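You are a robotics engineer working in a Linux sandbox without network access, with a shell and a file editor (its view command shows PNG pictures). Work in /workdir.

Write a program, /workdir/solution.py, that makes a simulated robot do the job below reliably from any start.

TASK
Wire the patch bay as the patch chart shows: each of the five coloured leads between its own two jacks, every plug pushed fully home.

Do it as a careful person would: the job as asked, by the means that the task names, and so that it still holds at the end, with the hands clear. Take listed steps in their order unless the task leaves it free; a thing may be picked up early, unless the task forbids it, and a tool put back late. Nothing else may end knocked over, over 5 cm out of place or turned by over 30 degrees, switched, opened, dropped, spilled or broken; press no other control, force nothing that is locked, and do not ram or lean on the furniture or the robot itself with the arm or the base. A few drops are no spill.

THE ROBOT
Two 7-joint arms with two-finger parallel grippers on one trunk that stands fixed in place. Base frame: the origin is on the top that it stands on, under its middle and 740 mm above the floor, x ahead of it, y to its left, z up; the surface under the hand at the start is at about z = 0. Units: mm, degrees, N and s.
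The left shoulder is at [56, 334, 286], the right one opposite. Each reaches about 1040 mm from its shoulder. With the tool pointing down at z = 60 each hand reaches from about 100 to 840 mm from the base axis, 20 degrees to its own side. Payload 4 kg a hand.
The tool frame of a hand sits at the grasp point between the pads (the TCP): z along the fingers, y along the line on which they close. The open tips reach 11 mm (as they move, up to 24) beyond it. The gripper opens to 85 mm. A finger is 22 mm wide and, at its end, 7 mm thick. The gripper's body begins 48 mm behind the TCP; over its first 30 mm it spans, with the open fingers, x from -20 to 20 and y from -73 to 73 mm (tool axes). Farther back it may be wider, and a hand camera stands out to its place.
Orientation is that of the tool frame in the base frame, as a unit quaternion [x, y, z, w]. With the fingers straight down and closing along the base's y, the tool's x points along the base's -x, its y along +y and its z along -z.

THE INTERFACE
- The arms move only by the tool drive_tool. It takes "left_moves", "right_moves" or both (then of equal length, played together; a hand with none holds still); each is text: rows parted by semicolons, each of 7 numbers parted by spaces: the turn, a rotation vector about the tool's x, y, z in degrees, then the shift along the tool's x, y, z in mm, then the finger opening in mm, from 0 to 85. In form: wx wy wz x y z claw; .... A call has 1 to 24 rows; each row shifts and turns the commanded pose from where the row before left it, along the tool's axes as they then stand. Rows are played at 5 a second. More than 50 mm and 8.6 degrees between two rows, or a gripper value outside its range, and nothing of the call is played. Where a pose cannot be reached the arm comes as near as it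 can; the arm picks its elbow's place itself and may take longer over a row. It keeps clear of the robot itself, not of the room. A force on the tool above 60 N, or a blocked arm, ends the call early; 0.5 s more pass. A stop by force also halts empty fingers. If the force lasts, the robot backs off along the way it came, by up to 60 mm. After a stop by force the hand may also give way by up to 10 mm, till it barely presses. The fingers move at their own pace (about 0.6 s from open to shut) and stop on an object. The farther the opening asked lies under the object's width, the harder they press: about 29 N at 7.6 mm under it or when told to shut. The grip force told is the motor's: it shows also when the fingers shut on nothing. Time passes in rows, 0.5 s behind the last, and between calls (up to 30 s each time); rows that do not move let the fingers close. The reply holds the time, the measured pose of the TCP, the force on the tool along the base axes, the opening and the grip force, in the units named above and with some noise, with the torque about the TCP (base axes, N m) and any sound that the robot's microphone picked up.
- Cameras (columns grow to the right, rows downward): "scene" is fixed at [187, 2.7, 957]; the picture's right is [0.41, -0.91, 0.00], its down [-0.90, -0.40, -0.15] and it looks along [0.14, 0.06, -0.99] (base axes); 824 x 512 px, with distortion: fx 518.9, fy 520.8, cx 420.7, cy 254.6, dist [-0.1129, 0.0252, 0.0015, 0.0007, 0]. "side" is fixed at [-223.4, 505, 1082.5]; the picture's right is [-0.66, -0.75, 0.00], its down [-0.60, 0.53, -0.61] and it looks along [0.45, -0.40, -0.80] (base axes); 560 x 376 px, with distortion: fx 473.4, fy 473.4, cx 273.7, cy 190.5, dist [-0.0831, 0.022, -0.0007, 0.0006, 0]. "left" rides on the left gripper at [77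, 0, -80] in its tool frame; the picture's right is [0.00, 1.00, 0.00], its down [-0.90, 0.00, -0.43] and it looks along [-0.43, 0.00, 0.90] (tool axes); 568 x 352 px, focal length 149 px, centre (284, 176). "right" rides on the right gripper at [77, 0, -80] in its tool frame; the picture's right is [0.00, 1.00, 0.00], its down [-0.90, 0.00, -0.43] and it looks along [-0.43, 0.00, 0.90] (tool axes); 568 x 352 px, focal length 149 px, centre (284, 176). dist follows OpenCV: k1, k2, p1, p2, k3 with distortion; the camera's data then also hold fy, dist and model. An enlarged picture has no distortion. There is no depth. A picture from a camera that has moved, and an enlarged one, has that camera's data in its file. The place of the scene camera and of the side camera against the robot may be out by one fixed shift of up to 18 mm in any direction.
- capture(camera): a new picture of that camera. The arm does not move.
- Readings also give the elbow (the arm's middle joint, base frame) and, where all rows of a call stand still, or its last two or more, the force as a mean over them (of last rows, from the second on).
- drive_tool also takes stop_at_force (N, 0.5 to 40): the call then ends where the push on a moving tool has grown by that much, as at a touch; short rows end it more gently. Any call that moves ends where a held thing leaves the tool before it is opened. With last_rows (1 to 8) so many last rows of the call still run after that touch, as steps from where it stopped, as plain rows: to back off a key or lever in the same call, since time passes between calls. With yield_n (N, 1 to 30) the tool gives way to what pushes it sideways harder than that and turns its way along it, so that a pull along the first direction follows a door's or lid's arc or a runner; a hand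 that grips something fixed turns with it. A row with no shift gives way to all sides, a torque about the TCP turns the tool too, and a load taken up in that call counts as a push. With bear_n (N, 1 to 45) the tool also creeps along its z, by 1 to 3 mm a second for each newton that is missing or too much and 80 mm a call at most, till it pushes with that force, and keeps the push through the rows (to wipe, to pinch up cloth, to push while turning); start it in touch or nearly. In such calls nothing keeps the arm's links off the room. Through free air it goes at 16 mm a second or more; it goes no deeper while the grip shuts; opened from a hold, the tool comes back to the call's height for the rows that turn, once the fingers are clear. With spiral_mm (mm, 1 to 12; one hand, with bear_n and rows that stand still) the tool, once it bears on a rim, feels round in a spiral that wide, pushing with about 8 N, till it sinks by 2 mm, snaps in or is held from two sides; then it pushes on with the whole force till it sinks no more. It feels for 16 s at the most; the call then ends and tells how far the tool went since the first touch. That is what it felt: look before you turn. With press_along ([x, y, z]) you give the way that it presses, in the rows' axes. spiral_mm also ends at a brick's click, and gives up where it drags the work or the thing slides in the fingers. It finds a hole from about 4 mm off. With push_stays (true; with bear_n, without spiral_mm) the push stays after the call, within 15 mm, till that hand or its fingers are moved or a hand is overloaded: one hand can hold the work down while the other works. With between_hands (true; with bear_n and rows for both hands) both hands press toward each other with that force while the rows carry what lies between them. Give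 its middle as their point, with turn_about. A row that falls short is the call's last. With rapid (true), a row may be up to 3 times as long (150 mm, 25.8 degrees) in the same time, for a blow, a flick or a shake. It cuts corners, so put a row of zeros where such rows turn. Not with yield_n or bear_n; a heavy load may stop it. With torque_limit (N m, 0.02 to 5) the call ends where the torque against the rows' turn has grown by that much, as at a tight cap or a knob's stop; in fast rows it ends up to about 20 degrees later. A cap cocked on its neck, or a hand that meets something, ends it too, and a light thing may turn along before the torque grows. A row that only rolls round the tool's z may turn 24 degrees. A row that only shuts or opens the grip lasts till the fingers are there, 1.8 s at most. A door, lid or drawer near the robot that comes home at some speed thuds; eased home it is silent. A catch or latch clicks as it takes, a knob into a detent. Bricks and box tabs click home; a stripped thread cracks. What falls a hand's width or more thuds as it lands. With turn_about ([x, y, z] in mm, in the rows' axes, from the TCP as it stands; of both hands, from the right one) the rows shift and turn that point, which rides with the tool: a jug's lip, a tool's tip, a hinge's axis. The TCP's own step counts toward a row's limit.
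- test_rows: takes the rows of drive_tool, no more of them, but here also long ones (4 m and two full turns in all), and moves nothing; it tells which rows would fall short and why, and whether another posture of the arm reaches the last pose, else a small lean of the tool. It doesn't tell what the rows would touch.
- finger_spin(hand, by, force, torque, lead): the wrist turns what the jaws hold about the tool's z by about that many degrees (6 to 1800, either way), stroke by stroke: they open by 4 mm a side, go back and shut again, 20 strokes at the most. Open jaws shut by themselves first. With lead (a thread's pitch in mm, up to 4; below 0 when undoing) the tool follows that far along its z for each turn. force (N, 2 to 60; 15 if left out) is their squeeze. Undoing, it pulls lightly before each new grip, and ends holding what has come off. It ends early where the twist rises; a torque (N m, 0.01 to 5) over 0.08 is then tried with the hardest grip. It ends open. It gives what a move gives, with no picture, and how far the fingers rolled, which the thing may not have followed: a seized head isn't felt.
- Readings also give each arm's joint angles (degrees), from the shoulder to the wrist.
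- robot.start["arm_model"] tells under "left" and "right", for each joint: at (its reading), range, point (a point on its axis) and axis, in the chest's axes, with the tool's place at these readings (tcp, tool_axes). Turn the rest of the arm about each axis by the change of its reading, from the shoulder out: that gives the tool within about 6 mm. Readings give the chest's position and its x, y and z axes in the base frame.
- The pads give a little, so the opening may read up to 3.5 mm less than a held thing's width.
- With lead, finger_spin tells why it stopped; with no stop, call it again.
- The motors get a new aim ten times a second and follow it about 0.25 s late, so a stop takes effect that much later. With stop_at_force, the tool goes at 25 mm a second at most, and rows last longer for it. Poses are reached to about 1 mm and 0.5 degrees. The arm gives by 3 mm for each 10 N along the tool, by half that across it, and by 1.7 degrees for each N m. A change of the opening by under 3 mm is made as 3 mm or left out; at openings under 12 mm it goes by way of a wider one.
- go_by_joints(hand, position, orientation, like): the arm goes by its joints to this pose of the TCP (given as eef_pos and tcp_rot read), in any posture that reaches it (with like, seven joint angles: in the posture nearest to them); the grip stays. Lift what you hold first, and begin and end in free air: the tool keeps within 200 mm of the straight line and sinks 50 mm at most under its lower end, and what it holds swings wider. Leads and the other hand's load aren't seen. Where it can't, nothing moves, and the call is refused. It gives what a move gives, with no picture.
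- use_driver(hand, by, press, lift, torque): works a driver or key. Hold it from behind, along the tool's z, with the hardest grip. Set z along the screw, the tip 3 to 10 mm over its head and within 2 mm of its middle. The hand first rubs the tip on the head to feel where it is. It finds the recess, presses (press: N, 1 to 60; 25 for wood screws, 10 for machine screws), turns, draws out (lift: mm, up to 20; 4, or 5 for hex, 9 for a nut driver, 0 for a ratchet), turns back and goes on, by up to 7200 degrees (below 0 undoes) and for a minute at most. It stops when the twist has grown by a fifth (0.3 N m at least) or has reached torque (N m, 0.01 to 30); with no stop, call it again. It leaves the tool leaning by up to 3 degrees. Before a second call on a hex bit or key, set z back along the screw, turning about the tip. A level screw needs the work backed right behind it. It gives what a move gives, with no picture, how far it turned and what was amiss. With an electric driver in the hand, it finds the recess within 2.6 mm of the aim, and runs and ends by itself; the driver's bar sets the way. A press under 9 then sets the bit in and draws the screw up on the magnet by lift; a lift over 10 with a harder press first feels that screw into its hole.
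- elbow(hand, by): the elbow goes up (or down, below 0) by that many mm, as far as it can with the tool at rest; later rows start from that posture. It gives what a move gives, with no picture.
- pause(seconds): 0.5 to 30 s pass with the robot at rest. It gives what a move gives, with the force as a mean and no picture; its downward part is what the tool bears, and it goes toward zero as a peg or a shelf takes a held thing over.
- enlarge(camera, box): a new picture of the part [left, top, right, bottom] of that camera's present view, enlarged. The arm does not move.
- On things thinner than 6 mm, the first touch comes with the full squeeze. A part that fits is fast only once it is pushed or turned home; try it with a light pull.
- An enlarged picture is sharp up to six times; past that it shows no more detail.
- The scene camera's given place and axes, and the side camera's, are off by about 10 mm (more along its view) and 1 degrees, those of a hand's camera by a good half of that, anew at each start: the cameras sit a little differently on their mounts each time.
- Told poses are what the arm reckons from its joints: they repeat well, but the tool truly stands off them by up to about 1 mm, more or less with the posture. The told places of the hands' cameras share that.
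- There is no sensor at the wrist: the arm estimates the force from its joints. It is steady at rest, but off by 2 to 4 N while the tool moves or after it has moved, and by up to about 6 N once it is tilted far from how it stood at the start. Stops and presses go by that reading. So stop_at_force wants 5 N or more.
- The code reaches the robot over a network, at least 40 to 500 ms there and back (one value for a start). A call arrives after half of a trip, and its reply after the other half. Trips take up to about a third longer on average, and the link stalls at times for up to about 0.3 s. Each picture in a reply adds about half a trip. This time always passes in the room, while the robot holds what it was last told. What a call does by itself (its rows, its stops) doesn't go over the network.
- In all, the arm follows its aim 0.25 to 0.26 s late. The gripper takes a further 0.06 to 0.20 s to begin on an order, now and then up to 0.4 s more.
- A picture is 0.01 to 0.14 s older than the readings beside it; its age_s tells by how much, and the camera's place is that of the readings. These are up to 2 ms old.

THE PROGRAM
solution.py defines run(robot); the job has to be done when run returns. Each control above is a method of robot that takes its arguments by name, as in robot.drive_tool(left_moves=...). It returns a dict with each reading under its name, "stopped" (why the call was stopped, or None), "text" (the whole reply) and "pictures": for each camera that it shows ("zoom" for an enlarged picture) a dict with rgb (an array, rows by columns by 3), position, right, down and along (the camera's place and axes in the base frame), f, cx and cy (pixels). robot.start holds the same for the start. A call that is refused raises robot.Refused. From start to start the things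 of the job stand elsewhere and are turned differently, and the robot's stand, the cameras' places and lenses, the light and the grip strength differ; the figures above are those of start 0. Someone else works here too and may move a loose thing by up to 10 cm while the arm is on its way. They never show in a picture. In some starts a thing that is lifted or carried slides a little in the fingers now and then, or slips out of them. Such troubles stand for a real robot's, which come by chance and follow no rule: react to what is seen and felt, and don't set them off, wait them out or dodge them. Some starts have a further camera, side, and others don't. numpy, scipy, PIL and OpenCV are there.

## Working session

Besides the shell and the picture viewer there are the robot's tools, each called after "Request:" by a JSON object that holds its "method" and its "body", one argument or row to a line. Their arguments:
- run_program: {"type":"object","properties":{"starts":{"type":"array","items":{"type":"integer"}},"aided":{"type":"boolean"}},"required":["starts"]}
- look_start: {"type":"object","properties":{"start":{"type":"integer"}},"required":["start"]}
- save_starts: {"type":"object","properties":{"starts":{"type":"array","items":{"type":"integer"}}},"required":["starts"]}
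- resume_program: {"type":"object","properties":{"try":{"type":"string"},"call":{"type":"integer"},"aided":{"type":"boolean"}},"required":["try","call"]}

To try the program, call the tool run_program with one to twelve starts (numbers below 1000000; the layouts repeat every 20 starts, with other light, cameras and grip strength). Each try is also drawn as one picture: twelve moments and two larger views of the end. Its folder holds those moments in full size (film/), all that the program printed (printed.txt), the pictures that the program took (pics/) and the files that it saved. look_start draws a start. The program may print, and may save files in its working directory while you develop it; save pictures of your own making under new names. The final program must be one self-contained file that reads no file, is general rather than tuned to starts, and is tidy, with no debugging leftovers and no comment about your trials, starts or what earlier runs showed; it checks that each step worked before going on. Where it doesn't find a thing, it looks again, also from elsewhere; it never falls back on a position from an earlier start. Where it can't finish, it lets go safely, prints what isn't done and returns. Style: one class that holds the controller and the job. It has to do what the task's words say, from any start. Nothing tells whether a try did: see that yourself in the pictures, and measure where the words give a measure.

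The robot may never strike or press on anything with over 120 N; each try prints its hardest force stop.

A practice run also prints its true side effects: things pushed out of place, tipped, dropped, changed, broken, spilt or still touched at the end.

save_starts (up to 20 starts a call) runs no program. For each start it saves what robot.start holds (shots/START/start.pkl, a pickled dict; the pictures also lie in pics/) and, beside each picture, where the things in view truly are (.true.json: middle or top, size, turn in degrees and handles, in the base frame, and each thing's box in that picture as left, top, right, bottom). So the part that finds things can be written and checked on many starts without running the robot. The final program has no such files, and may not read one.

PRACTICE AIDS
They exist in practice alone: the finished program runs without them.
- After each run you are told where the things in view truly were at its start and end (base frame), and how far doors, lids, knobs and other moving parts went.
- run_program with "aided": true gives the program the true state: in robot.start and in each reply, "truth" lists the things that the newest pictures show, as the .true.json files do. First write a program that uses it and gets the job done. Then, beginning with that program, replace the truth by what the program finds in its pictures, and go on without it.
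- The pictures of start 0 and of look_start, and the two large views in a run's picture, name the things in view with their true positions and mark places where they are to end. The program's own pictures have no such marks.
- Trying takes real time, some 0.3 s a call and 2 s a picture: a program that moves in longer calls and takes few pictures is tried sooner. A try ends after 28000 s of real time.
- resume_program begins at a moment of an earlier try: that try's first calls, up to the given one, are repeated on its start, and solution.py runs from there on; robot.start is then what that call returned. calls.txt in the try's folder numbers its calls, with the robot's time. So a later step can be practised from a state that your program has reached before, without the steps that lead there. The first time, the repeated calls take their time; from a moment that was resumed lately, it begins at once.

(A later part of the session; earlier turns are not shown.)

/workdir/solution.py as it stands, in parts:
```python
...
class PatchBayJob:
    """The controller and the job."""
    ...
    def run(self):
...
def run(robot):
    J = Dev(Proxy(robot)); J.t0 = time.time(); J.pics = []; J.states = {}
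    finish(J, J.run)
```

```bash
cd /workdir; cat src/c_move.py src/g_job.py | head -420
```

```text
    # ------------------------------------------------------------ motion

    def ask(self, control, **arguments):
        """Calls one of the robot's controls and notes what its microphone picked up."""
        reply = getattr(self.robot, control)(**arguments)
        self.heard.update(sound for sound in ("snap", "pop") if sound in reply["text"])
        return reply

    def row_texts(self, hand, stances, step=45.0, turn=7.5):
        """The rows that take the hand from where it is through the stances."""
        rows = in_rows([self.stance(hand, stances[0][3]), *stances], step, turn)
        axes = axes_of(rows)
        back = axes[:-1].transpose(0, 2, 1)
        turns = Rotation.from_matrix(back @ axes[1:]).as_rotvec(degrees=True) if len(rows) > 1 else []
        shifts = (back @ np.diff(rows[:, :3], axis=0)[..., None])[..., 0]
        return [" ".join(f"{x:.3f}" for x in (*w, *s, self.openings[hand])) for w, s in zip(turns, shifts)]

    def drive(self, hand, rows, **guard):
        """Plays rows; False if the robot refused them or stopped them early."""
        for first in range(0, len(rows), 24):
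            try:
                self.readings = self.ask("drive_tool", **{hand + "_moves": ";".join(rows[first:first + 24])}, **guard)
            except self.robot.Refused as refusal:
                self.readings = dict(self.readings, stopped=f"refused: {refusal}")
            if self.readings["stopped"]:
                return False
        return True

    def move(self, hand, stances, step=45.0, turn=7.5, **guard):
        """Goes through the stances; False if the hand did not arrive."""
        self.readings = dict(self.readings, stopped=None)
        if not self.drive(hand, self.row_texts(hand, stances, step, turn), **guard):
            return False
        miss = self.stance(hand, stances[-1][3]) - stances[-1]
        return np.linalg.norm(miss[:3]) < 8 and np.linalg.norm(miss[3:]) < 4

    def play(self, hand, routes, costs, **how):
        """Goes along the cheapest of these routes that the arm can play; False if it can't, or did not arrive."""
        self.readings = dict(self.readings, stopped=None)
        way = self.playable(hand, [{"route": route, "cost": cost} for route, cost in zip(routes, costs)])
        return bool(way) and self.move(hand, way["route"], **how)

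    def among_cords(self, hand):
        place = self.tool(hand)[0]
        return place[2] < SAFE_Z - 5 and any(to_segment(place, *loop) < 200 for loop in self.loops())

    def wriggle(self, hand, routes_from, force=6, tries=16):
        """Feels its way along the first that it can of the routes from a stance; whether it got to the end.

        Where a cord holds the hand back, it gives that some slack, slips out from under it and tries anew.
        """
        start = self.stance(hand)
        for slip in islice(cycle(SLIPS), tries):
            routes = routes_from(self.stance(hand, start[3]))
            arrived = self.play(hand, routes, range(0, 2 * len(routes), 2), stop_at_force=force)
            if not self.readings["stopped"]:
                return arrived
            here = self.stance(hand, start[3])
            slack = shifted(here, (start - here)[:3] * 30 / max(np.linalg.norm((start - here)[:3]), 30))
            self.play(hand, [[slack]], [0], step=15.0)
            side = -1 if here[5] > 0 else 1
            slip = np.r_[turned(here[3]) @ (np.array(slip[:3]) * [side, 1, 1]), np.array(slip[3:]) * [1, 1, side]]
            self.play(hand, [[slack + share * slip] for share in (1.0, 0.6, 0.3)], range(3), stop_at_force=7)
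        return False

    def set_fingers(self, hand, opening):
        self.openings[hand] = opening
        self.drive(hand, [f"0 0 0 0 0 0 {opening}"] * 2)

    def swing(self, hand, posture):
        """Takes the arm to a posture by its joints, in legs short enough for it to find its way; whether it did."""
        joints = np.linspace(self.posture(hand), posture, 25)
        places, axes, _, _ = self.forward(hand, joints)
        turn = Rotation.from_matrix(axes[1:] @ axes[:-1].transpose(0, 2, 1)).magnitude().sum()
        done, leg = 0, 24 // min(1 + int(np.degrees(turn) / 130), 4)
        while done < 24 and leg > 1:
            k = min(done + leg, 24)
            try:
                self.readings = self.ask("go_by_joints", hand=hand, position=places[k].tolist(),
                                         orientation=Rotation.from_matrix(axes[k]).as_quat().tolist(),
                                         like=np.degrees(joints[k]).tolist())
            except self.robot.Refused:
                leg //= 2
                continue
            if self.readings["stopped"]:
                return False
            done = k
        return done == 24

    def begin(self, plan):
        """Brings the hand to the first stance of a chosen plan; whether it arrived."""
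        hand = plan["hand"]
        self.parked.discard(hand)
        if self.among_cords(hand):
            self.wriggle(hand, lambda here: [[raised(here, SAFE_Z)]])
        if plan["swing"] is not None:
            self.move(hand, [raised(self.stance(hand), SAFE_Z)])
            if not self.swing(hand, plan["swing"]):
                return False
        return self.move(hand, [*plan["lead_in"][-2:], plan["route"][0]])

    def park(self, hand):
        """Draws a hand up beside its own shoulder, on the side away from the other arm."""
        if hand in self.parked:
            return
        side = 1 if hand == "left" else -1
        foot = self.models[hand]["points"][1] * [1, 1, 0]
        heading, heights = self.stance(hand)[3], (500.0, 400.0) if self.holds_plug(hand) else (400.0,)
        options = []
        for bearing in side * np.arange(-60.0, 91.0, 15.0):
            for turn, height in product((0, -60, 60, -120, 120, 180), heights):
                stance = np.r_[foot + 260 * level(bearing) + height * UP, heading + turn, 0, 0]
                if self.route_clearance(hand, [stance]) > 40:
                    options.append({"route": [stance], "cost": abs(bearing - 75 * side) / 20 + (heights[0] - height) / 40})
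        plan = self.choose(hand, options)
        if plan and self.begin(plan):
            self.parked.add(hand)

    def take_turn(self, hand):
        """Clears the other arm out of this one's way."""
        self.active = other_than(hand)
        self.park(self.active)
        self.active = hand

    # ------------------------------------------------------------ handling

    def holds_plug(self, hand):
        return 9.0 < self.readings[hand + "_opening"] < 17.0

    def sight(self, plan, colour):
        """Looks at a plan's plug from close by; its pose, or None if it isn't there."""
        hand, where = plan["hand"], plan["plug"][:3]
        pictures = self.begin(plan) and self.take_pair(hand, plan["route"][:2], where, 65.0)
        if not pictures:
            return None
        self.look_for_bay(hand)
        near = [each for each, plugs in self.loose.items() if any(np.linalg.norm(plug[:3] - where) < 70 for plug in plugs)]
        self.note_plugs(pictures, near)
        plug = min(self.loose[colour], key=lambda plug: np.linalg.norm(plug[:3] - where), default=None)
        return plug if plug is not None and np.linalg.norm(plug[:3] - where) < 30 else None

    def take(self, plan, plug):
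        """Grasps a plug from where the hand has looked at it, much as planned; the hold, or None with the hand empty."""
        hand, route = plan["hand"], plan["route"]
        options = []
        for grasp in self.grasps(hand, plug, plan["grasp"]["hold"][3], margin=0.0):
            change = wrap(grasp["stance"][3:] - route[3][3:])
            if np.linalg.norm(change) < 25:
                stance = np.r_[grasp["stance"][:3], route[3][3:] + change]
                options.append({"route": [backed(stance, far) for far in (np.linalg.norm(route[2] - route[3]), 18, 0)],
                                "hold": grasp["hold"], "cost": grasp["cost"] + np.linalg.norm(change) / 40})
        grasp = self.playable(hand, options)
        if not grasp:
            return None
        if self.move(hand, grasp["route"][:2], step=30.0):
            self.move(hand, grasp["route"][2:], step=5.0, stop_at_force=10)
            if np.linalg.norm(self.tool(hand)[0] - grasp["route"][2][:3]) < 5.5:
                self.set_fingers(hand, 0.0)
                if self.holds_plug(hand):
                    return grasp["hold"]
        self.let_go(hand)
        return None

    def sight_hanging(self, hand, colour, route, near, reach, least):
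        """Looks for a hanging plug from the first two stances of a route; its pose, or None."""
        pictures = self.take_pair(hand, route[:2], near + [[0, 0, 30], [0, 0, -50]], reach)
        plug, plainness = self.find_hanging(pictures, colour, near, reach) if pictures else (None, 0.0)
        return plug if plainness > least else None

    def await_hanging(self, hand, colour, route, spot):
        """Looks for the plug that hangs from the other hand, which shifts it if it is far off its spot; its pose, or None."""
        holder = other_than(hand)
        for count in range(3):
            self.ask("pause", seconds=5)
            plug = self.sight_hanging(hand, colour, route, spot, 90.0, 1.65)
            if plug is None:
                break
            self.droop = pin_way(plug) @ turned(self.stance(holder)[3])
            if count == 2 or (np.linalg.norm((spot - plug[:3])[:2]) < 45 and plug[2] > spot[2] - 15):
                break
            self.active, here = holder, self.stance(holder)
            there = shifted(here, spot - plug[:3])
            moved = self.play(holder, [[raised(here, there[2] + rise), raised(there, there[2] + rise), there]
                                       for rise in (60, 25, 0)], range(3), step=12.0)
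            self.active = hand
            if not moved:
                break
        return plug

    def catch(self, hand, colour, showing, options):
        """Grasps the plug that hangs from the other hand; the hold, or None with the hand empty."""
        self.active = hand
        plan = self.choose(hand, options)
        self.set_fingers(hand, WIDE_GAP)
        if not (plan and self.begin(plan)):
            return None
        plug = self.await_hanging(hand, colour, plan["route"], showing["spot"])
        for _ in range(4):
            way = plug is not None and self.playable(hand, self.catch_ways(plug, showing["stance"][3], plan["prices"]))
            if not way:
                break
            seen = self.sight_hanging(hand, colour, way["route"], plug[:3], 30.0, 1.85)
            if seen is not None and np.linalg.norm(seen[:3] - plug[:3]) < 12:
                route = [shifted(stance, seen[:3] - plug[:3]) for stance in way["route"][2:]]
                if self.move(hand, route, step=12.0):
                    self.set_fingers(hand, 0.0)
                    if self.holds_plug(hand):
                        return way["hold"]
                    self.set_fingers(hand, WIDE_GAP)
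                self.setbacks.append(route[-1])
                self.move(hand, route[:1], step=12.0)
            plug = plug if seen is None else seen
            self.ask("pause", seconds=6)
        self.play(hand, [plan["route"][1:2]], [0])
        return None

    def let_go(self, hand):
        """Opens the fingers and draws the hand back along them and up."""
        def ways_out(here):
            gone = np.linalg.norm(here[:3] - start[:3])
            backs = [shifted(drawn_back(here, max(far - gone, far / 3)), 12 * UP) for far in (150, 110, 70, 35, 0)]
            return [[back, raised(back, SAFE_Z)] for back in backs]

        start = self.stance(hand)
        self.set_fingers(hand, GAP if start[2] < 150 else WIDE_GAP)
        if not self.wriggle(hand, ways_out):
            self.move(hand, [raised(self.stance(hand), SAFE_Z)], stop_at_force=8)

    def ways_up(self, hand, here, heights):
        """Routes that raise the hand from a stance, the straightest and highest first."""
        inward = unit((self.models[hand]["points"][1] - here[:3]) * [1, 1, 0])
        ways = sorted(product(heights, (0, 70, 140, -70), (here[5], 0.0, -45.0)),
                      key=lambda way: (heights[0] - way[0]) / 50 + abs(way[1]) / 70 + abs(way[2] - here[5]) / 100)
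        return [[raised(here, 110), np.r_[raised(shifted(here, far * inward), height)[:4], 0.0, slant]] for height, far, slant in ways]

    def draw_up(self, hand, heights, force):
        """Slowly raises the hand, as nearly straight and as high as the arm can; False if a pull stops it."""
        routes = self.ways_up(hand, self.stance(hand), heights)
        return self.play(hand, routes, np.arange(len(routes)) / 8, stop_at_force=force) or not self.readings["stopped"]

    def draw_out(self, hand):
        """Raises a held lead from among the other cords, easing it out where it catches; whether it came free."""
        return self.draw_up(hand, HANG_HEIGHTS, 6) or self.wriggle(hand, lambda here: self.ways_up(hand, here, HANG_HEIGHTS), 8, 8)

    def draw_to(self, hand, places, heading):
        """Draws a held lead to the first of these places that the hand can get to, its pin toward a heading if it can."""
        here, routes, costs = self.stance(hand, heading), [], []
        for (rank, place), share, slant in product(enumerate(places), (0.0, 0.5, 1.0), (here[5], 0.0, -35.0)):
            turn = share * (here[3] - heading)
            routes.append([np.r_[place, heading + turn, 0.0, slant]])
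            costs.append(rank + abs(turn) / 60 + abs(slant - here[5]) / 70)
        return self.play(hand, routes, costs, stop_at_force=6)

    def tug_along(self, hand, start, heading, rise):
        """Draws a lead out along a ray for as long as it gives; whether it came all the way.

        The tugs are short, with slack between them, so that a cord that has hooked itself can't tip the bay.
        """
        way, drawn = pin_way(np.r_[start, heading, rise]), []
        nearest = max(np.linalg.norm(self.tool(hand)[0] - start), 75.0)
        self.draw_to(hand, [start + (nearest + more) * way for more in (0, 25, 55)], heading)
        while self.holds_plug(hand) and (len(drawn) < 3 or drawn[-1] > drawn[-3] + 12):
            arrived = self.draw_to(hand, [start + far * way for far in (370, 330, 290)], heading)
            if not self.readings["stopped"]:
                return arrived
            drawn.append((self.tool(hand)[0] - start) @ way)
            self.move(hand, [shifted(self.stance(hand), 30 * way)], step=5.0, stop_at_force=16)
            self.move(hand, [shifted(self.stance(hand), -45 * way)], step=10.0)
        return False

    def work_free(self, hand, plug):
        """Works the cord of a held plug, which lay in this pose, out from under the bay; whether it hangs free.

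        Steep pulls in line with the bay's middle raise its edge without dragging it. Where those
        gain nothing, it pulls more from the side that unwinds the cord from a foot.
        """
        entry, _ = self.cord_entry(plug)
        aside = np.sign(wrap(heading_of(entry) - heading_of(self.in_bay(plug[:3])[:2] - entry)))
        self.move(hand, [shifted(self.stance(hand), -12 * UP)], step=5.0)
        for turn, rise in TUGS:
            heading = self.bay[2] + heading_of(entry) + aside * turn
            if self.tug_along(hand, self.on_bay(np.r_[entry, -BAY_TOP]) + 25 * level(heading), heading, rise):
                break
        return self.holds_plug(hand) and self.draw_up(hand, HANG_HEIGHTS, 10)

    def lift(self, hand, colour, plug, hold):
        """Draws up a lead whose held plug lay in this pose; the hold once it hangs free, or None.

        Tugs may shift the bay, and turn the plug in the fingers until its pin points up.
        """
        freely = self.draw_up(hand, (330.0, 280.0), 6)
        hangs = self.draw_out(hand) if freely or colour in self.freed else self.work_free(hand, plug)
        if not (hangs and self.holds_plug(hand)):
            self.snagged.add(colour)
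            return None
        self.freed.add(colour)
        if freely:
            return hold
        self.look_for_bay(hand)
        hold = self.measure_hold(hand, hold)
        return hold_for(110.0) if hold is None else hold

    def put_back(self, hand, grasp):
        """Lowers a lead that won't come up to where it was grasped, and lets go of it."""
        ends = [raised(grasp, height) for height in (grasp[2] + 10, 80, 120)]
        self.play(hand, [[raised(end, 150), end] for end in ends], range(0, 6, 2), stop_at_force=10)
        self.let_go(hand)

    def lay_down(self, hand):
        """Lowers a held lead to a free place where plugs have lain before, or else where it is, and lets go of it."""
        here = self.stance(hand)
        ends = [np.r_[spot, 35.0, here[3] + turn, 0, 0] for spot in self.desk[:24] for turn in (0, -60, 60, -120, 120)]
        others = [plug[:3] for plug in self.loose_ones()]
        costs = [np.linalg.norm(end - here) / 200 + 3 * any(np.linalg.norm(end[:3] - other) < 90 for other in others)
                 + 3 * ramp(self.room_distance(end[:3]), 90, 30) + 6 * ramp(self.body_distance(hand, end[:3]), 130, 60)
                 for end in ends]
        if not self.play(hand, [[raised(here, 420), raised(end, 420), end] for end in ends], costs, step=25.0):
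            here = self.stance(hand)
            self.play(hand, [[np.r_[here[:2], height, here[3:]]] for height in (40, 90, 140, 200)], range(0, 8, 2), stop_at_force=8)
        self.let_go(hand)

    def stand_over(self, hand, jack, hold):
        """The route that stands a held plug over a jack and takes it home; None if there is no room.

        If the arm can't play one from its posture, it changes that first.
        """
        here, ways = self.stance(hand), self.insertions(hand, jack, hold)
        way = self.playable(hand, [
            {"route": [raised(self.over(home), here[2]), self.over(home), home],
             "cost": way["cost"] + abs(home[3] - here[3]) / 45}
            for way in ways for home in self.windings(way["stance"], here[3])])
        if way:
            return way["route"]
        plan = self.choose(hand, [dict(way, route=[self.over(way["stance"]), way["stance"]]) for way in ways])
        return [plan["route"][0], *plan["route"]] if plan and self.begin(plan) else None

    def line_up(self, hand, jack, grasped):
        """Stands the held plug over a jack, as both measure; the stance in which it will be home, or None."""
        route = self.stand_over(hand, jack, grasped) if firm(grasped) else None
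        for _ in range(5):
            if not route:
                break
            if self.among_cords(hand):
                self.wriggle(hand, lambda here: [route[:2], route[1:2]], 8, 4)
            else:
                self.move(hand, route[:2], step=30.0)
            if np.linalg.norm(self.tool(hand)[0] - route[1][:3]) > 20 or not self.holds_plug(hand):
                break
            hold = self.measure_hold(hand, grasped)
            if hold is None and self.move(hand, [shifted(self.stance(hand), 30 * UP)]):
                hold = self.measure_hold(hand, grasped)
            if hold is None or not firm(hold):
                break
            picture = self.photograph(hand, self.on_bay(JACKS[jack]), 85.0)
            if not (self.track_bay(picture, 0.3) or self.look_for_bay(hand) or self.track_bay(picture)):
                break
            route = self.stand_over(hand, jack, hold)
            miss = route and route[1] - self.stance(hand, route[1][3])
            if route and np.linalg.norm(miss[:2]) < 25 and np.linalg.norm(miss[3:]) < 9:
                return shifted(route[2], self.jack_places(picture)[jack] - self.on_bay(JACKS[jack]))
        return None

    def sweep_to(self, hand, home, heading):
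        """Brings the pin down beside its jack and low across it, to push the cords that lie there out of its way."""
        high, low = shifted(self.over(home), 30 * UP), shifted(home, UP * (PIN_LENGTH + 3))
        routes = [[shifted(high, before * level(heading)), shifted(low, before * level(heading)),
                   shifted(low, -beyond * level(heading)), low] for before, beyond in ((23, 23), (23, 12), (16, 16), (16, 5))]
        self.move(hand, [high], step=25.0)
        self.play(hand, routes, range(0, 8, 2), step=5.0, stop_at_force=12)

    def enter(self, hand, home, offsets):
        """Feels for the jack's mouth at these offsets; once the pin is in, the force that was felt before; or None.

        It gives up where the pin is stopped above the bay's top.
        """
        for offset in offsets:
            aim = shifted(home, turned(home[3]) @ np.r_[offset, 0])
            if not self.move(hand, [shifted(aim, UP * (PIN_LENGTH + 5))], step=25.0) or not self.holds_plug(hand):
                return None
            rest = self.force(hand)
            self.move(hand, [shifted(aim, UP * (PIN_LENGTH - 12))], step=2.5, stop_at_force=10)
            tip = self.stance(hand)[2] - aim[2] - PIN_LENGTH
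            if tip < -7:
                return rest
            if tip > 3.5:
                return None
            self.move(hand, [shifted(self.stance(hand, home[3]), 8 * UP)])
        return None

    def push_home(self, hand, home, rest, most):
        """Pushes the pin down its jack, giving way to what it feels sideways; whether the plug was heard to snap home."""
        self.heard.discard("snap")
        aim = self.tool(hand)[0]
        depth = aim[2] - home[2] + 4
        for _ in range(9):
            snapped, step = "snap" in self.heard, np.r_[GIVE * (self.force(hand) - rest)[:2], -depth]
            self.move(hand, [shifted(self.stance(hand), step)], step=3.0, stop_at_force=40)
            aim, push = aim + step, (self.force(hand) - rest)[2]
            if snapped or self.readings["stopped"] or push > (14 if "snap" in self.heard else most):
                break
            depth = 2.0 if "snap" in self.heard else 3.0
        ease = UP * GIVE * push if self.readings["stopped"] else 0.8 * (self.tool(hand)[0] - aim)
        self.move(hand, [shifted(self.stance(hand), ease)])
        return "snap" in self.heard

    def press_in(self, hand, home, rest):
        """Pushes a plug home whose pin is in its jack; whether it went.

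        One that stalls near home is let go, so that it rights itself, and taken anew higher up its barrel.
        """
        if self.push_home(hand, home, rest, 23):
            return True
        if self.stance(hand)[2] > home[2] + 12 or not self.holds_plug(hand):
            return False
        self.set_fingers(hand, GAP)
        higher = raised(self.stance(hand), home[2] + 6)
        for _ in range(2):      # the first move only takes up what the arm had given
            self.move(hand, [higher])
        rest = self.force(hand)
        self.set_fingers(hand, 0.0)
```

```bash
cd /workdir; cat src/c_move.py src/g_job.py | tail -n +421; sed -n 320,331p src/a_head.py; sed -n 1,24p src/b_arm.py
```

```text
        return self.holds_plug(hand) and self.push_home(hand, shifted(home, 2 * UP), rest, 30)

    def plug_in(self, hand, colour, jack, hold, anchor):
        """Puts a held plug, whose twin is at the anchor, into a jack; whether it went home."""
        self.anchor = anchor
        outward = self.bay[2] + 90 * np.sign(JACKS[jack, 1])
        for count, (offsets, sweep) in enumerate(TRIES):
            home = self.line_up(hand, jack, hold)
            if home is None:
                break
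            if sweep is not None:
                self.sweep_to(hand, home, outward + sweep)
            rest = self.enter(hand, home, offsets)
            if rest is not None and self.press_in(hand, home, rest):
                self.seated[jack] = colour
                break
            self.setbacks += [home] * (count % 2)
            self.move(hand, [raised(self.stance(hand), self.over(home)[2])], step=15.0)
        self.anchor = None
        return jack in self.seated

    def hand_over(self, hand, hold):
        """Raises a hand until the lead can hang from it, and has the other hand let go."""
        self.active, other = hand, other_than(hand)
        plug, heading = self.tool(other)[0], self.stance(hand)[3]
        tops = [self.hanger(plug - slack * UP, heading, slant, hold) for slack in (50, 100, 150) for slant in (-45.0, -10.0)]
        self.wriggle(hand, lambda here: [[top] for top in tops], 8, 8)
        self.active = other
        self.let_go(other)

    def stand_ready(self, showing):
        """Takes both hands, which hold a lead's two plugs, to where a showing has them begin; whether they got there."""
        hand = showing["hand"]
        other = self.active = other_than(hand)
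        self.play(other, [[raised(showing["stance"], self.stance(other)[2] + 25)]], [0], step=30.0)
        self.active = hand
        self.play(hand, [showing["route"][1:2]], [0], step=30.0)
        if np.linalg.norm(self.tool(hand)[0] - showing["route"][1][:3]) > 50:
            return False
        self.active = other
        self.play(other, [[showing["stance"]]], [0], step=30.0)
        return all(map(self.holds_plug, HANDS))

    def hold_both(self, colour, hold):
        """Has the free hand catch the twin of the active hand's plug; the pairing that they stand ready for, or None."""
        hand, shown, self.droop = self.active, 0, None
        for count in range(9):
            other = other_than(hand)
            self.take_turn(hand)
            if not self.holds_plug(hand) or (shown == 3 and self.droop is None):
                break
            showing = self.choose(hand, self.showings(hand, colour, hold))
            if not showing and hand in self.parked:
                break
            if not showing:
                self.park(hand)
                continue
            options = self.catches(other, colour, showing)
            trial = self.choose(other, options)
            if trial and trial["cost"] < 6.5 + count and self.begin(showing) and self.holds_plug(hand):
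                shown += 1
                holds = {hand: hold, other: self.catch(other, colour, showing, options)}
                if holds[other] is not None:
                    if self.stand_ready(showing):
                        return dict(showing, holds=holds)
                    if not self.holds_plug(hand):
                        hand, hold, shown, self.droop = other, holds[other], 0, None
                    self.hand_over(hand, hold)
            self.setbacks.append(showing["stance"])
        self.take_turn(hand)
        return None

    def seat_first(self, colour, hold):
        """Seats one plug of the lead that the active hand holds up, catching anew a plug that won't go in.

        The hand that holds the lead afterwards is the active one; gives its hold.
        """
        for _ in range(4):
            pair = self.hold_both(colour, hold)
            if not pair:
                break
            first = self.active = pair["first"]
            second, hold = other_than(first), pair["holds"][first]
            way = pair["ways"][first]
            done = "anew" not in way and self.plug_in(first, colour, way["jack"], hold, self.tool(second)[0])
            if done or self.holds_plug(second):
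                hold = pair["holds"][second]
                if done:
                    self.let_go(first)
                else:
                    self.hand_over(second, hold)
                self.take_turn(second)
            if done:
                break
        return hold

    def best_pick(self, options_of):
        """The cheapest plan of either hand among its options to take something, with that hand ready; or None."""
        hand, other = self.active, other_than(self.active)
        plan = self.choose(hand, options_of(hand))
        if not plan or plan["cost"] > 2.5:
            options = options_of(other)
            better = self.choose(other, options)
            if better and (not plan or better["cost"] < plan["cost"] - 1):
                self.take_turn(other)
                plan = self.choose(other, options)
        if plan and self.openings[self.active] != GAP:
            self.set_fingers(self.active, GAP)
        return plan

    def fetch_out(self, colour):
        """Lifts a lead whose plugs are out of reach or of sight by its cord, and lays it down in the open."""
        spots, self.cords[colour], self.loose[colour] = self.cords[colour], [], []
        plan = self.best_pick(lambda hand: self.cord_picks(hand, spots))
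        if not (plan and self.begin(plan)):
            return
        hand, (_, above, grasp) = plan["hand"], plan["route"]
        self.setbacks.append(grasp)
        if self.move(hand, [above], stop_at_force=10):
            self.move(hand, [shifted(grasp, -3 * UP)], step=3.0, stop_at_force=7)
            self.set_fingers(hand, 0.0)
            if self.draw_up(hand, (330.0, 280.0), 8):
                self.lay_down(hand)
                return
        self.put_back(hand, grasp)

    def take_loose(self, colour, variety):
        """Finds a lead on the desk and lifts it by one of its plugs; the hold, or None."""
        self.search_desk([colour], 30, 1, variety)
        if len(self.loose[colour]) == 1:
            self.survey(self.loose[colour][0], variety)
        plan = self.best_pick(lambda hand: self.picks(hand, self.loose[colour], colour in self.snagged - self.freed))
        if not plan or (variety and plan["cost"] > 9):
            self.fetch_out(colour)
            return None
        plug = self.sight(plan, colour)
        hold = None if plug is None else self.take(plan, plug)
        lifted = None if hold is None else self.lift(self.active, colour, plug, hold)
        if lifted is not None:
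            return lifted
        if self.holds_plug(self.active):
            self.put_back(self.active, plan["route"][3])
        elif hold is not None:
            lost_at = self.tool(self.active)[0]
            self.let_go(self.active)
            self.survey(lost_at, variety)
        self.setbacks.append(plan["route"][3])
        self.survey(plan["plug"], variety)
        return None

    def take_seated(self, jack):
        """Pulls a plug out of its jack; the hold, or None."""
        colour = self.seated.pop(jack)
        plan = self.best_pick(lambda hand: self.picks(hand, [self.seated_plug(jack)]))
        if plan and self.begin(plan):
            self.look_for_bay(self.active)
            hold = self.take(plan, self.seated_plug(jack))
            if hold is not None:
                self.move(self.active, [shifted(self.stance(self.active), (PIN_LENGTH + 15) * UP)], step=8.0)
                if self.holds_plug(self.active):
                    self.heard.discard("pop")
                    self.proud.pop(jack, None)
                    return hold
                self.let_go(self.active)
            self.setbacks.append(plan["route"][3])
        self.seated[jack] = colour
        self.inspect()
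        return None

    def wire(self, colour, variety):
        """One try at getting a lead into its jacks; a lead that is partly in is pulled and plugged anew."""
        taken = sorted(set(self.wiring[colour]) & set(self.seated), key=lambda jack: jack not in self.proud)
        hold = self.take_seated(taken[0]) if taken else self.take_loose(colour, variety)
        if hold is None:
            return
        self.loose[colour], self.cords[colour] = [], []
        if len(taken) == 1:
            self.draw_out(self.active)
        if len(taken) < 2:
            hold = self.seat_first(colour, hold)
        hand, jacks = self.active, self.open_jacks(colour)
        if len(jacks) == 2 and self.holds_plug(hand):
            self.lay_down(hand)
            return
        if len(jacks) == 1 and self.holds_plug(hand):
            twin = self.seated_plug(sum(self.wiring[colour]) - jacks[0])
            if not self.plug_in(hand, colour, jacks[0], hold, twin[:3]):
                self.play(hand, [[shifted(self.stance(hand), -drop * UP)] for drop in (70, 45, 20)], range(3), stop_at_force=7)
        self.let_go(hand)
        if self.is_wired(colour):
            self.setbacks = []

    def is_wired(self, colour):
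        return all(jack in self.seated and jack not in self.proud for jack in self.wiring[colour])

    # ------------------------------------------------------------ the job

    def find_things(self):
        """Finds the bay and the chart from afar, with the hands drawn aside if need be; whether they show."""
        pictures = self.robot.start["pictures"]
        for _ in range(4):
            found = [self.find_bay(picture, (380, 0), (280, 620)) for picture in pictures.values()]
            best, share, _ = max(found, key=lambda each: each[1])
            if share > 0.65:
                self.bay = np.median([bay for bay, share, _ in found if share > 0.65 and np.abs(bay - best).max() < 60], 0)
                self.chart, _ = self.find_chart(list(pictures.values()))
                return True
            for hand, side in zip(HANDS, (1, -1)):
                self.move(hand, [shifted(self.stance(hand), [-30.0, 60.0 * side, 40.0])])
            pictures = {name: self.ask("capture", camera=name)["pictures"][name] for name in pictures}
        return False

    def read_wiring(self):
        """Reads the chart from close by, from another side if it doesn't read plainly."""
        hand = self.active
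        for turn in (0, 30, -30, 15, -15):
            middle = self.on_chart(self.chart[None], np.zeros((1, 2)))[0, 0]
            options = self.views_of(hand, middle, 300.0, (25.0, 45.0))
            for option in options:
                option["cost"] = abs(wrap(option["route"][0][3] - self.chart[2] - 90 - turn)) / 20
            plan = self.choose(hand, [option for option in options if option["cost"] < 3])
            if plan and self.begin(plan):
                picture = self.photograph(hand, middle, 190.0)
                chart, plainness = self.find_chart([picture])
                if plainness > 0.75:
                    self.chart = chart
                    self.wiring = self.read_chart(picture)
                    if self.wiring:
                        return True
        return False

    def get_bearings(self):
        """Finds the bay, sets the hands' cameras right and reads the chart; whether the work can begin."""
        if not self.find_things():
            return False
        for hand in 2 * HANDS:
            if hand not in self.mounts:
                self.take_turn(hand)
                self.calibrate(hand)
        for hand in reversed(self.mounts) if len(self.mounts) == 2 else ():
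            self.take_turn(hand)
            if self.read_wiring():
                return True
        return False

    def inspect(self):
        """Looks at the bay from several sides and notes the plugs that have left their jacks or stand proud.

        Unless a plug was heard to leave its jack, it takes plain signs to doubt one.
        """
        hand, seen_from, views = self.active, [], []
        self.take_turn(hand)
        for _ in range(8):
            if len(views) < 4 and self.fresh_view(hand, self.views_of(hand, self.on_bay(20 * UP), 330.0, (35.0,)), seen_from):
                picture = self.photograph(hand, self.on_bay(JACKS + 20 * UP), 30.0)
                if self.track_bay(picture) or self.look_for_bay(hand):
                    views.append((picture, self.jack_places(picture)))
        findings = {jack: self.rise_of(views, jack) for jack in self.seated if views}
        doubts = {jack: max((fit - at_home) / 0.3, (1.2 - at_home) / 0.35) for jack, (_, fit, at_home) in findings.items()}
        limit = np.clip(max(doubts.values(), default=0.0), 0.25, 1.0) if "pop" in self.heard else 1.0
        self.heard.discard("pop")
        for jack, (rise, fit, _) in findings.items():
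            self.proud.pop(jack, None)
            if doubts[jack] >= limit and fit < 1.15:
                del self.seated[jack]
            elif doubts[jack] >= limit:
                self.proud[jack] = rise

    def run(self):
        if not self.get_bearings():
            print("Not done: the bay or the chart could not be made out.")
            return
        self.search_desk(self.wiring, 4, 2)
        order = self.wiring_order()
        for lap in range(4):
            for colour, count in product(order, range(3)):
                if not self.is_wired(colour) and self.readings["t"] < PATIENCE:
                    self.wire(colour, variety=2.0 * (lap + count > 1))
                    if "pop" in self.heard:
                        self.inspect()
            self.inspect()
            if all(map(self.is_wired, order)) or self.readings["t"] > PATIENCE:
                break
        self.park(self.active)
        for colour in order:
            if not self.is_wired(colour):
                print(f"Not done: the {colour} lead is not home in both of its jacks.")
        self.wiring = {}        # colour: its two jacks
        self.seated = {}        # jack: colour
        self.proud = {}         # jack: how far the plug in it is from home
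        self.desk = []          # points known to lie on the desk
        self.anchor = None      # where the twin of the active hand's plug is held or seated
        self.droop = None       # the way in which a hanging plug's pin was seen to point, in its holder's level frame
        self.freed = set()      # the leads that have hung free, so that their cords can't be under the bay
        self.snagged = set()    # the leads that were lifted and did not come free
        self.setbacks = []      # stances in which a grasp or an insertion failed
        self.loose = {colour: [] for colour in HUES}    # colour: its loose plugs as last seen
        self.cords = {colour: [] for colour in HUES}    # colour: places where its cord was last seen on the desk

    # ------------------------------------------------------------ arm model

    @staticmethod
    def arm_model(told, chest, axes):
        spins = unit(np.array(told["axis"]) @ axes)
        return {"at": np.radians(told["at"]), "range": np.radians(told["range"]),
                "points": chest + np.array(told["point"]) @ axes, "spins": spins,
                "skews": np.array([np.cross(np.eye(3), spin) for spin in spins]),
                "tcp": chest + np.array(told["tcp"]) @ axes,
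                "axes": Rotation.from_matrix((np.array(told["tool_axes"]) @ axes).T).as_matrix()}

    def forward(self, hand, joints):
        """Tool place and axes, joint places and joint axes for a batch of postures."""
        model = self.models[hand]
        turn, shift = np.tile(np.eye(3), (len(joints), 1, 1)), np.zeros((len(joints), 3))
        points, spins = [], []
        for angle, point, spin, skew in zip((joints - model["at"]).T, model["points"], model["spins"], model["skews"]):
            points.append(turn @ point + shift)
            spins.append(turn @ spin)
            angle = angle[:, None, None]
            turn = turn @ (np.eye(3) + np.sin(angle) * skew + (1 - np.cos(angle)) * (skew @ skew))
            shift = points[-1] - turn @ point
        return turn @ model["tcp"] + shift, turn @ model["axes"], np.stack(points, 1), np.stack(spins, 1)
```

```bash
cd /workdir; cp solution.py solution_dev_0530.py; cat > final.sh <<'EOF'
#!/bin/sh
{ cat src/[a-y]_*.py; printf '\n\ndef run(robot):\n    PatchBayJob(robot).run()\n'; } > solution.py && python -c "import solution"
EOF
chmod +x final.sh; ./final.sh; wc -l solution.py; tail -25 solution.py
python - <<'EOF'
import ast, re, collections
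src=open('/workdir/solution.py').read()
tree=ast.parse(src)
names=collections.Counter(re.findall(r'[A-Za-z_][A-Za-z_0-9]*', src))
for n in tree.body:
    if isinstance(n,(ast.FunctionDef,ast.ClassDef)):
        if names[n.name]<2: print('unused',n.name)
        if isinstance(n,ast.ClassDef):
            for m in n.body:
                if isinstance(m,ast.FunctionDef) and names[m.name]<2: print('unused method',m.name)
    elif isinstance(n,ast.Assign):
        for t in ast.walk(n.targets[0]):
            if isinstance(t,ast.Name) and names[t.id]<2: print('unused const',t.id)
    elif isinstance(n,(ast.Import,ast.ImportFrom)):
        for a in n.names:
            if names[a.asname or a.name]<2: print('unused import',a.name)
print(max(map(len,src.splitlines())))
EOF
grep -n -i -E "truth|open\(|pickle|trial|start [0-9]|layout|print\(" solution.py; python -m pyflakes solution.py 2>&1 | head
```

```text
2233 solution.py
                self.proud[jack] = rise

    def run(self):
        if not self.get_bearings():
            print("Not done: the bay or the chart could not be made out.")
            return
        self.search_desk(self.wiring, 4, 2)
        order = self.wiring_order()
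        for lap in range(4):
            for colour, count in product(order, range(3)):
                if not self.is_wired(colour) and self.readings["t"] < PATIENCE:
                    self.wire(colour, variety=2.0 * (lap + count > 1))
                    if "pop" in self.heard:
                        self.inspect()
            self.inspect()
            if all(map(self.is_wired, order)) or self.readings["t"] > PATIENCE:
                break
        self.park(self.active)
        for colour in order:
            if not self.is_wired(colour):
                print(f"Not done: the {colour} lead is not home in both of its jacks.")


def run(robot):
    PatchBayJob(robot).run()
unused method __init__
135
573:        trials = []
579:                    trials.append((dict(option, lead_in=lead_in, swing=None), posture, len(in_rows(lead_in)) / 50))
580:            trials += [(dict(option, lead_in=[top], swing=joints), joints, 0.4 + np.abs(joints - posture).max() / 4)
582:        if not trials:
584:        strains, ends = self.follow(hand, np.array([joints for _, joints, _ in trials]),
585:                                    [in_rows([*plan["lead_in"], *plan["route"]]) for plan, _, _ in trials])
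588:            strains += self.follow(hand, ends, [in_rows([plan["route"][-1], *plan["later"]]) for plan, _, _ in trials])[0]
591:                for (plan, _, effort), strain in zip(trials, strains) if np.isfinite(strain)]
783:        """Climbs a score by random trials in a narrowing cloud; the best trial and its score."""
786:            trials = self.random.multivariate_normal(best, cloud, count)
787:            trials[0] = best
788:            scores = score(trials)
790:            steps = trials[order[:count // 8]] - best
791:            best, cloud = trials[order[0]], 0.25 * cloud + 0.6 * steps.T @ steps / len(steps)
1135:            trials = np.column_stack([origin + np.outer((heights - origin[2]) / ray[2], ray), headings, rises])
1136:            flat = trials[(heights == heights[0]) & (rises == 0)]
1137:            trials = np.vstack([trials, *(flat + [x, y, 0, 0, 0] for x, y, _ in grid((12, 12), 4).reshape(-1, 3))])
1139:                trials = trials[np.linalg.norm(np.cross(trials[:, :3] - origin, unit(plug[:3] - origin)), axis=1) > 11]
1140:            scores = score(trials) - 0.001 * np.abs(trials[:, 4]) if len(trials) else np.zeros(1)
1144:                    start = trials[np.argmax(scores)]
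1146:                    scores[np.abs(wrap(trials[:, 3] - start[3])) < 45] = 0.0
1190:        def posed(trials):
1192:            return np.column_stack([trials[:, :3], heading_of(trials[:, 3:]), np.hypot(*trials[:, 3:].T) - 90])
1194:        def score(trials, sharpness):
1195:            dark = in_both(boots, plug_points(posed(trials), [BOOT_MIDDLE]))[:, 0]
1196:            return (fit_of(posed(trials), sharpness) + np.interp(dark, (0.1, 0.6, 1.4), (0.0, 0.3, 0.5))
1197:                    - 0.6 * ramp(np.hypot(*trials[:, 3:].T), 45, 90))
1200:            rough, _ = self.search(lambda trials: score(trials, 0), start, [2, 2, 3, 5, 5], rounds=6, count=100)
1201:            return max((self.search(lambda trials: score(trials, 1), each, [0.7, 0.7, 0.7, 2, 2], rounds=9, count=100)
1214:                    trials = np.column_stack([spot - along * pin_way(posed(tilted)), tilted[:, 3:]])
1215:                    starts += [self.search(lambda trials: score(trials, 1), trials[np.argmax(score(trials, sharpness))],
2001:            trial = self.choose(other, options)
2002:            if trial and trial["cost"] < 6.5 + count and self.begin(showing) and self.holds_plug(hand):
2213:            print("Not done: the bay or the chart could not be made out.")
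2229:                print(f"Not done: the {colour} lead is not home in both of its jacks.")
python3.13: No module named pyflakes
```

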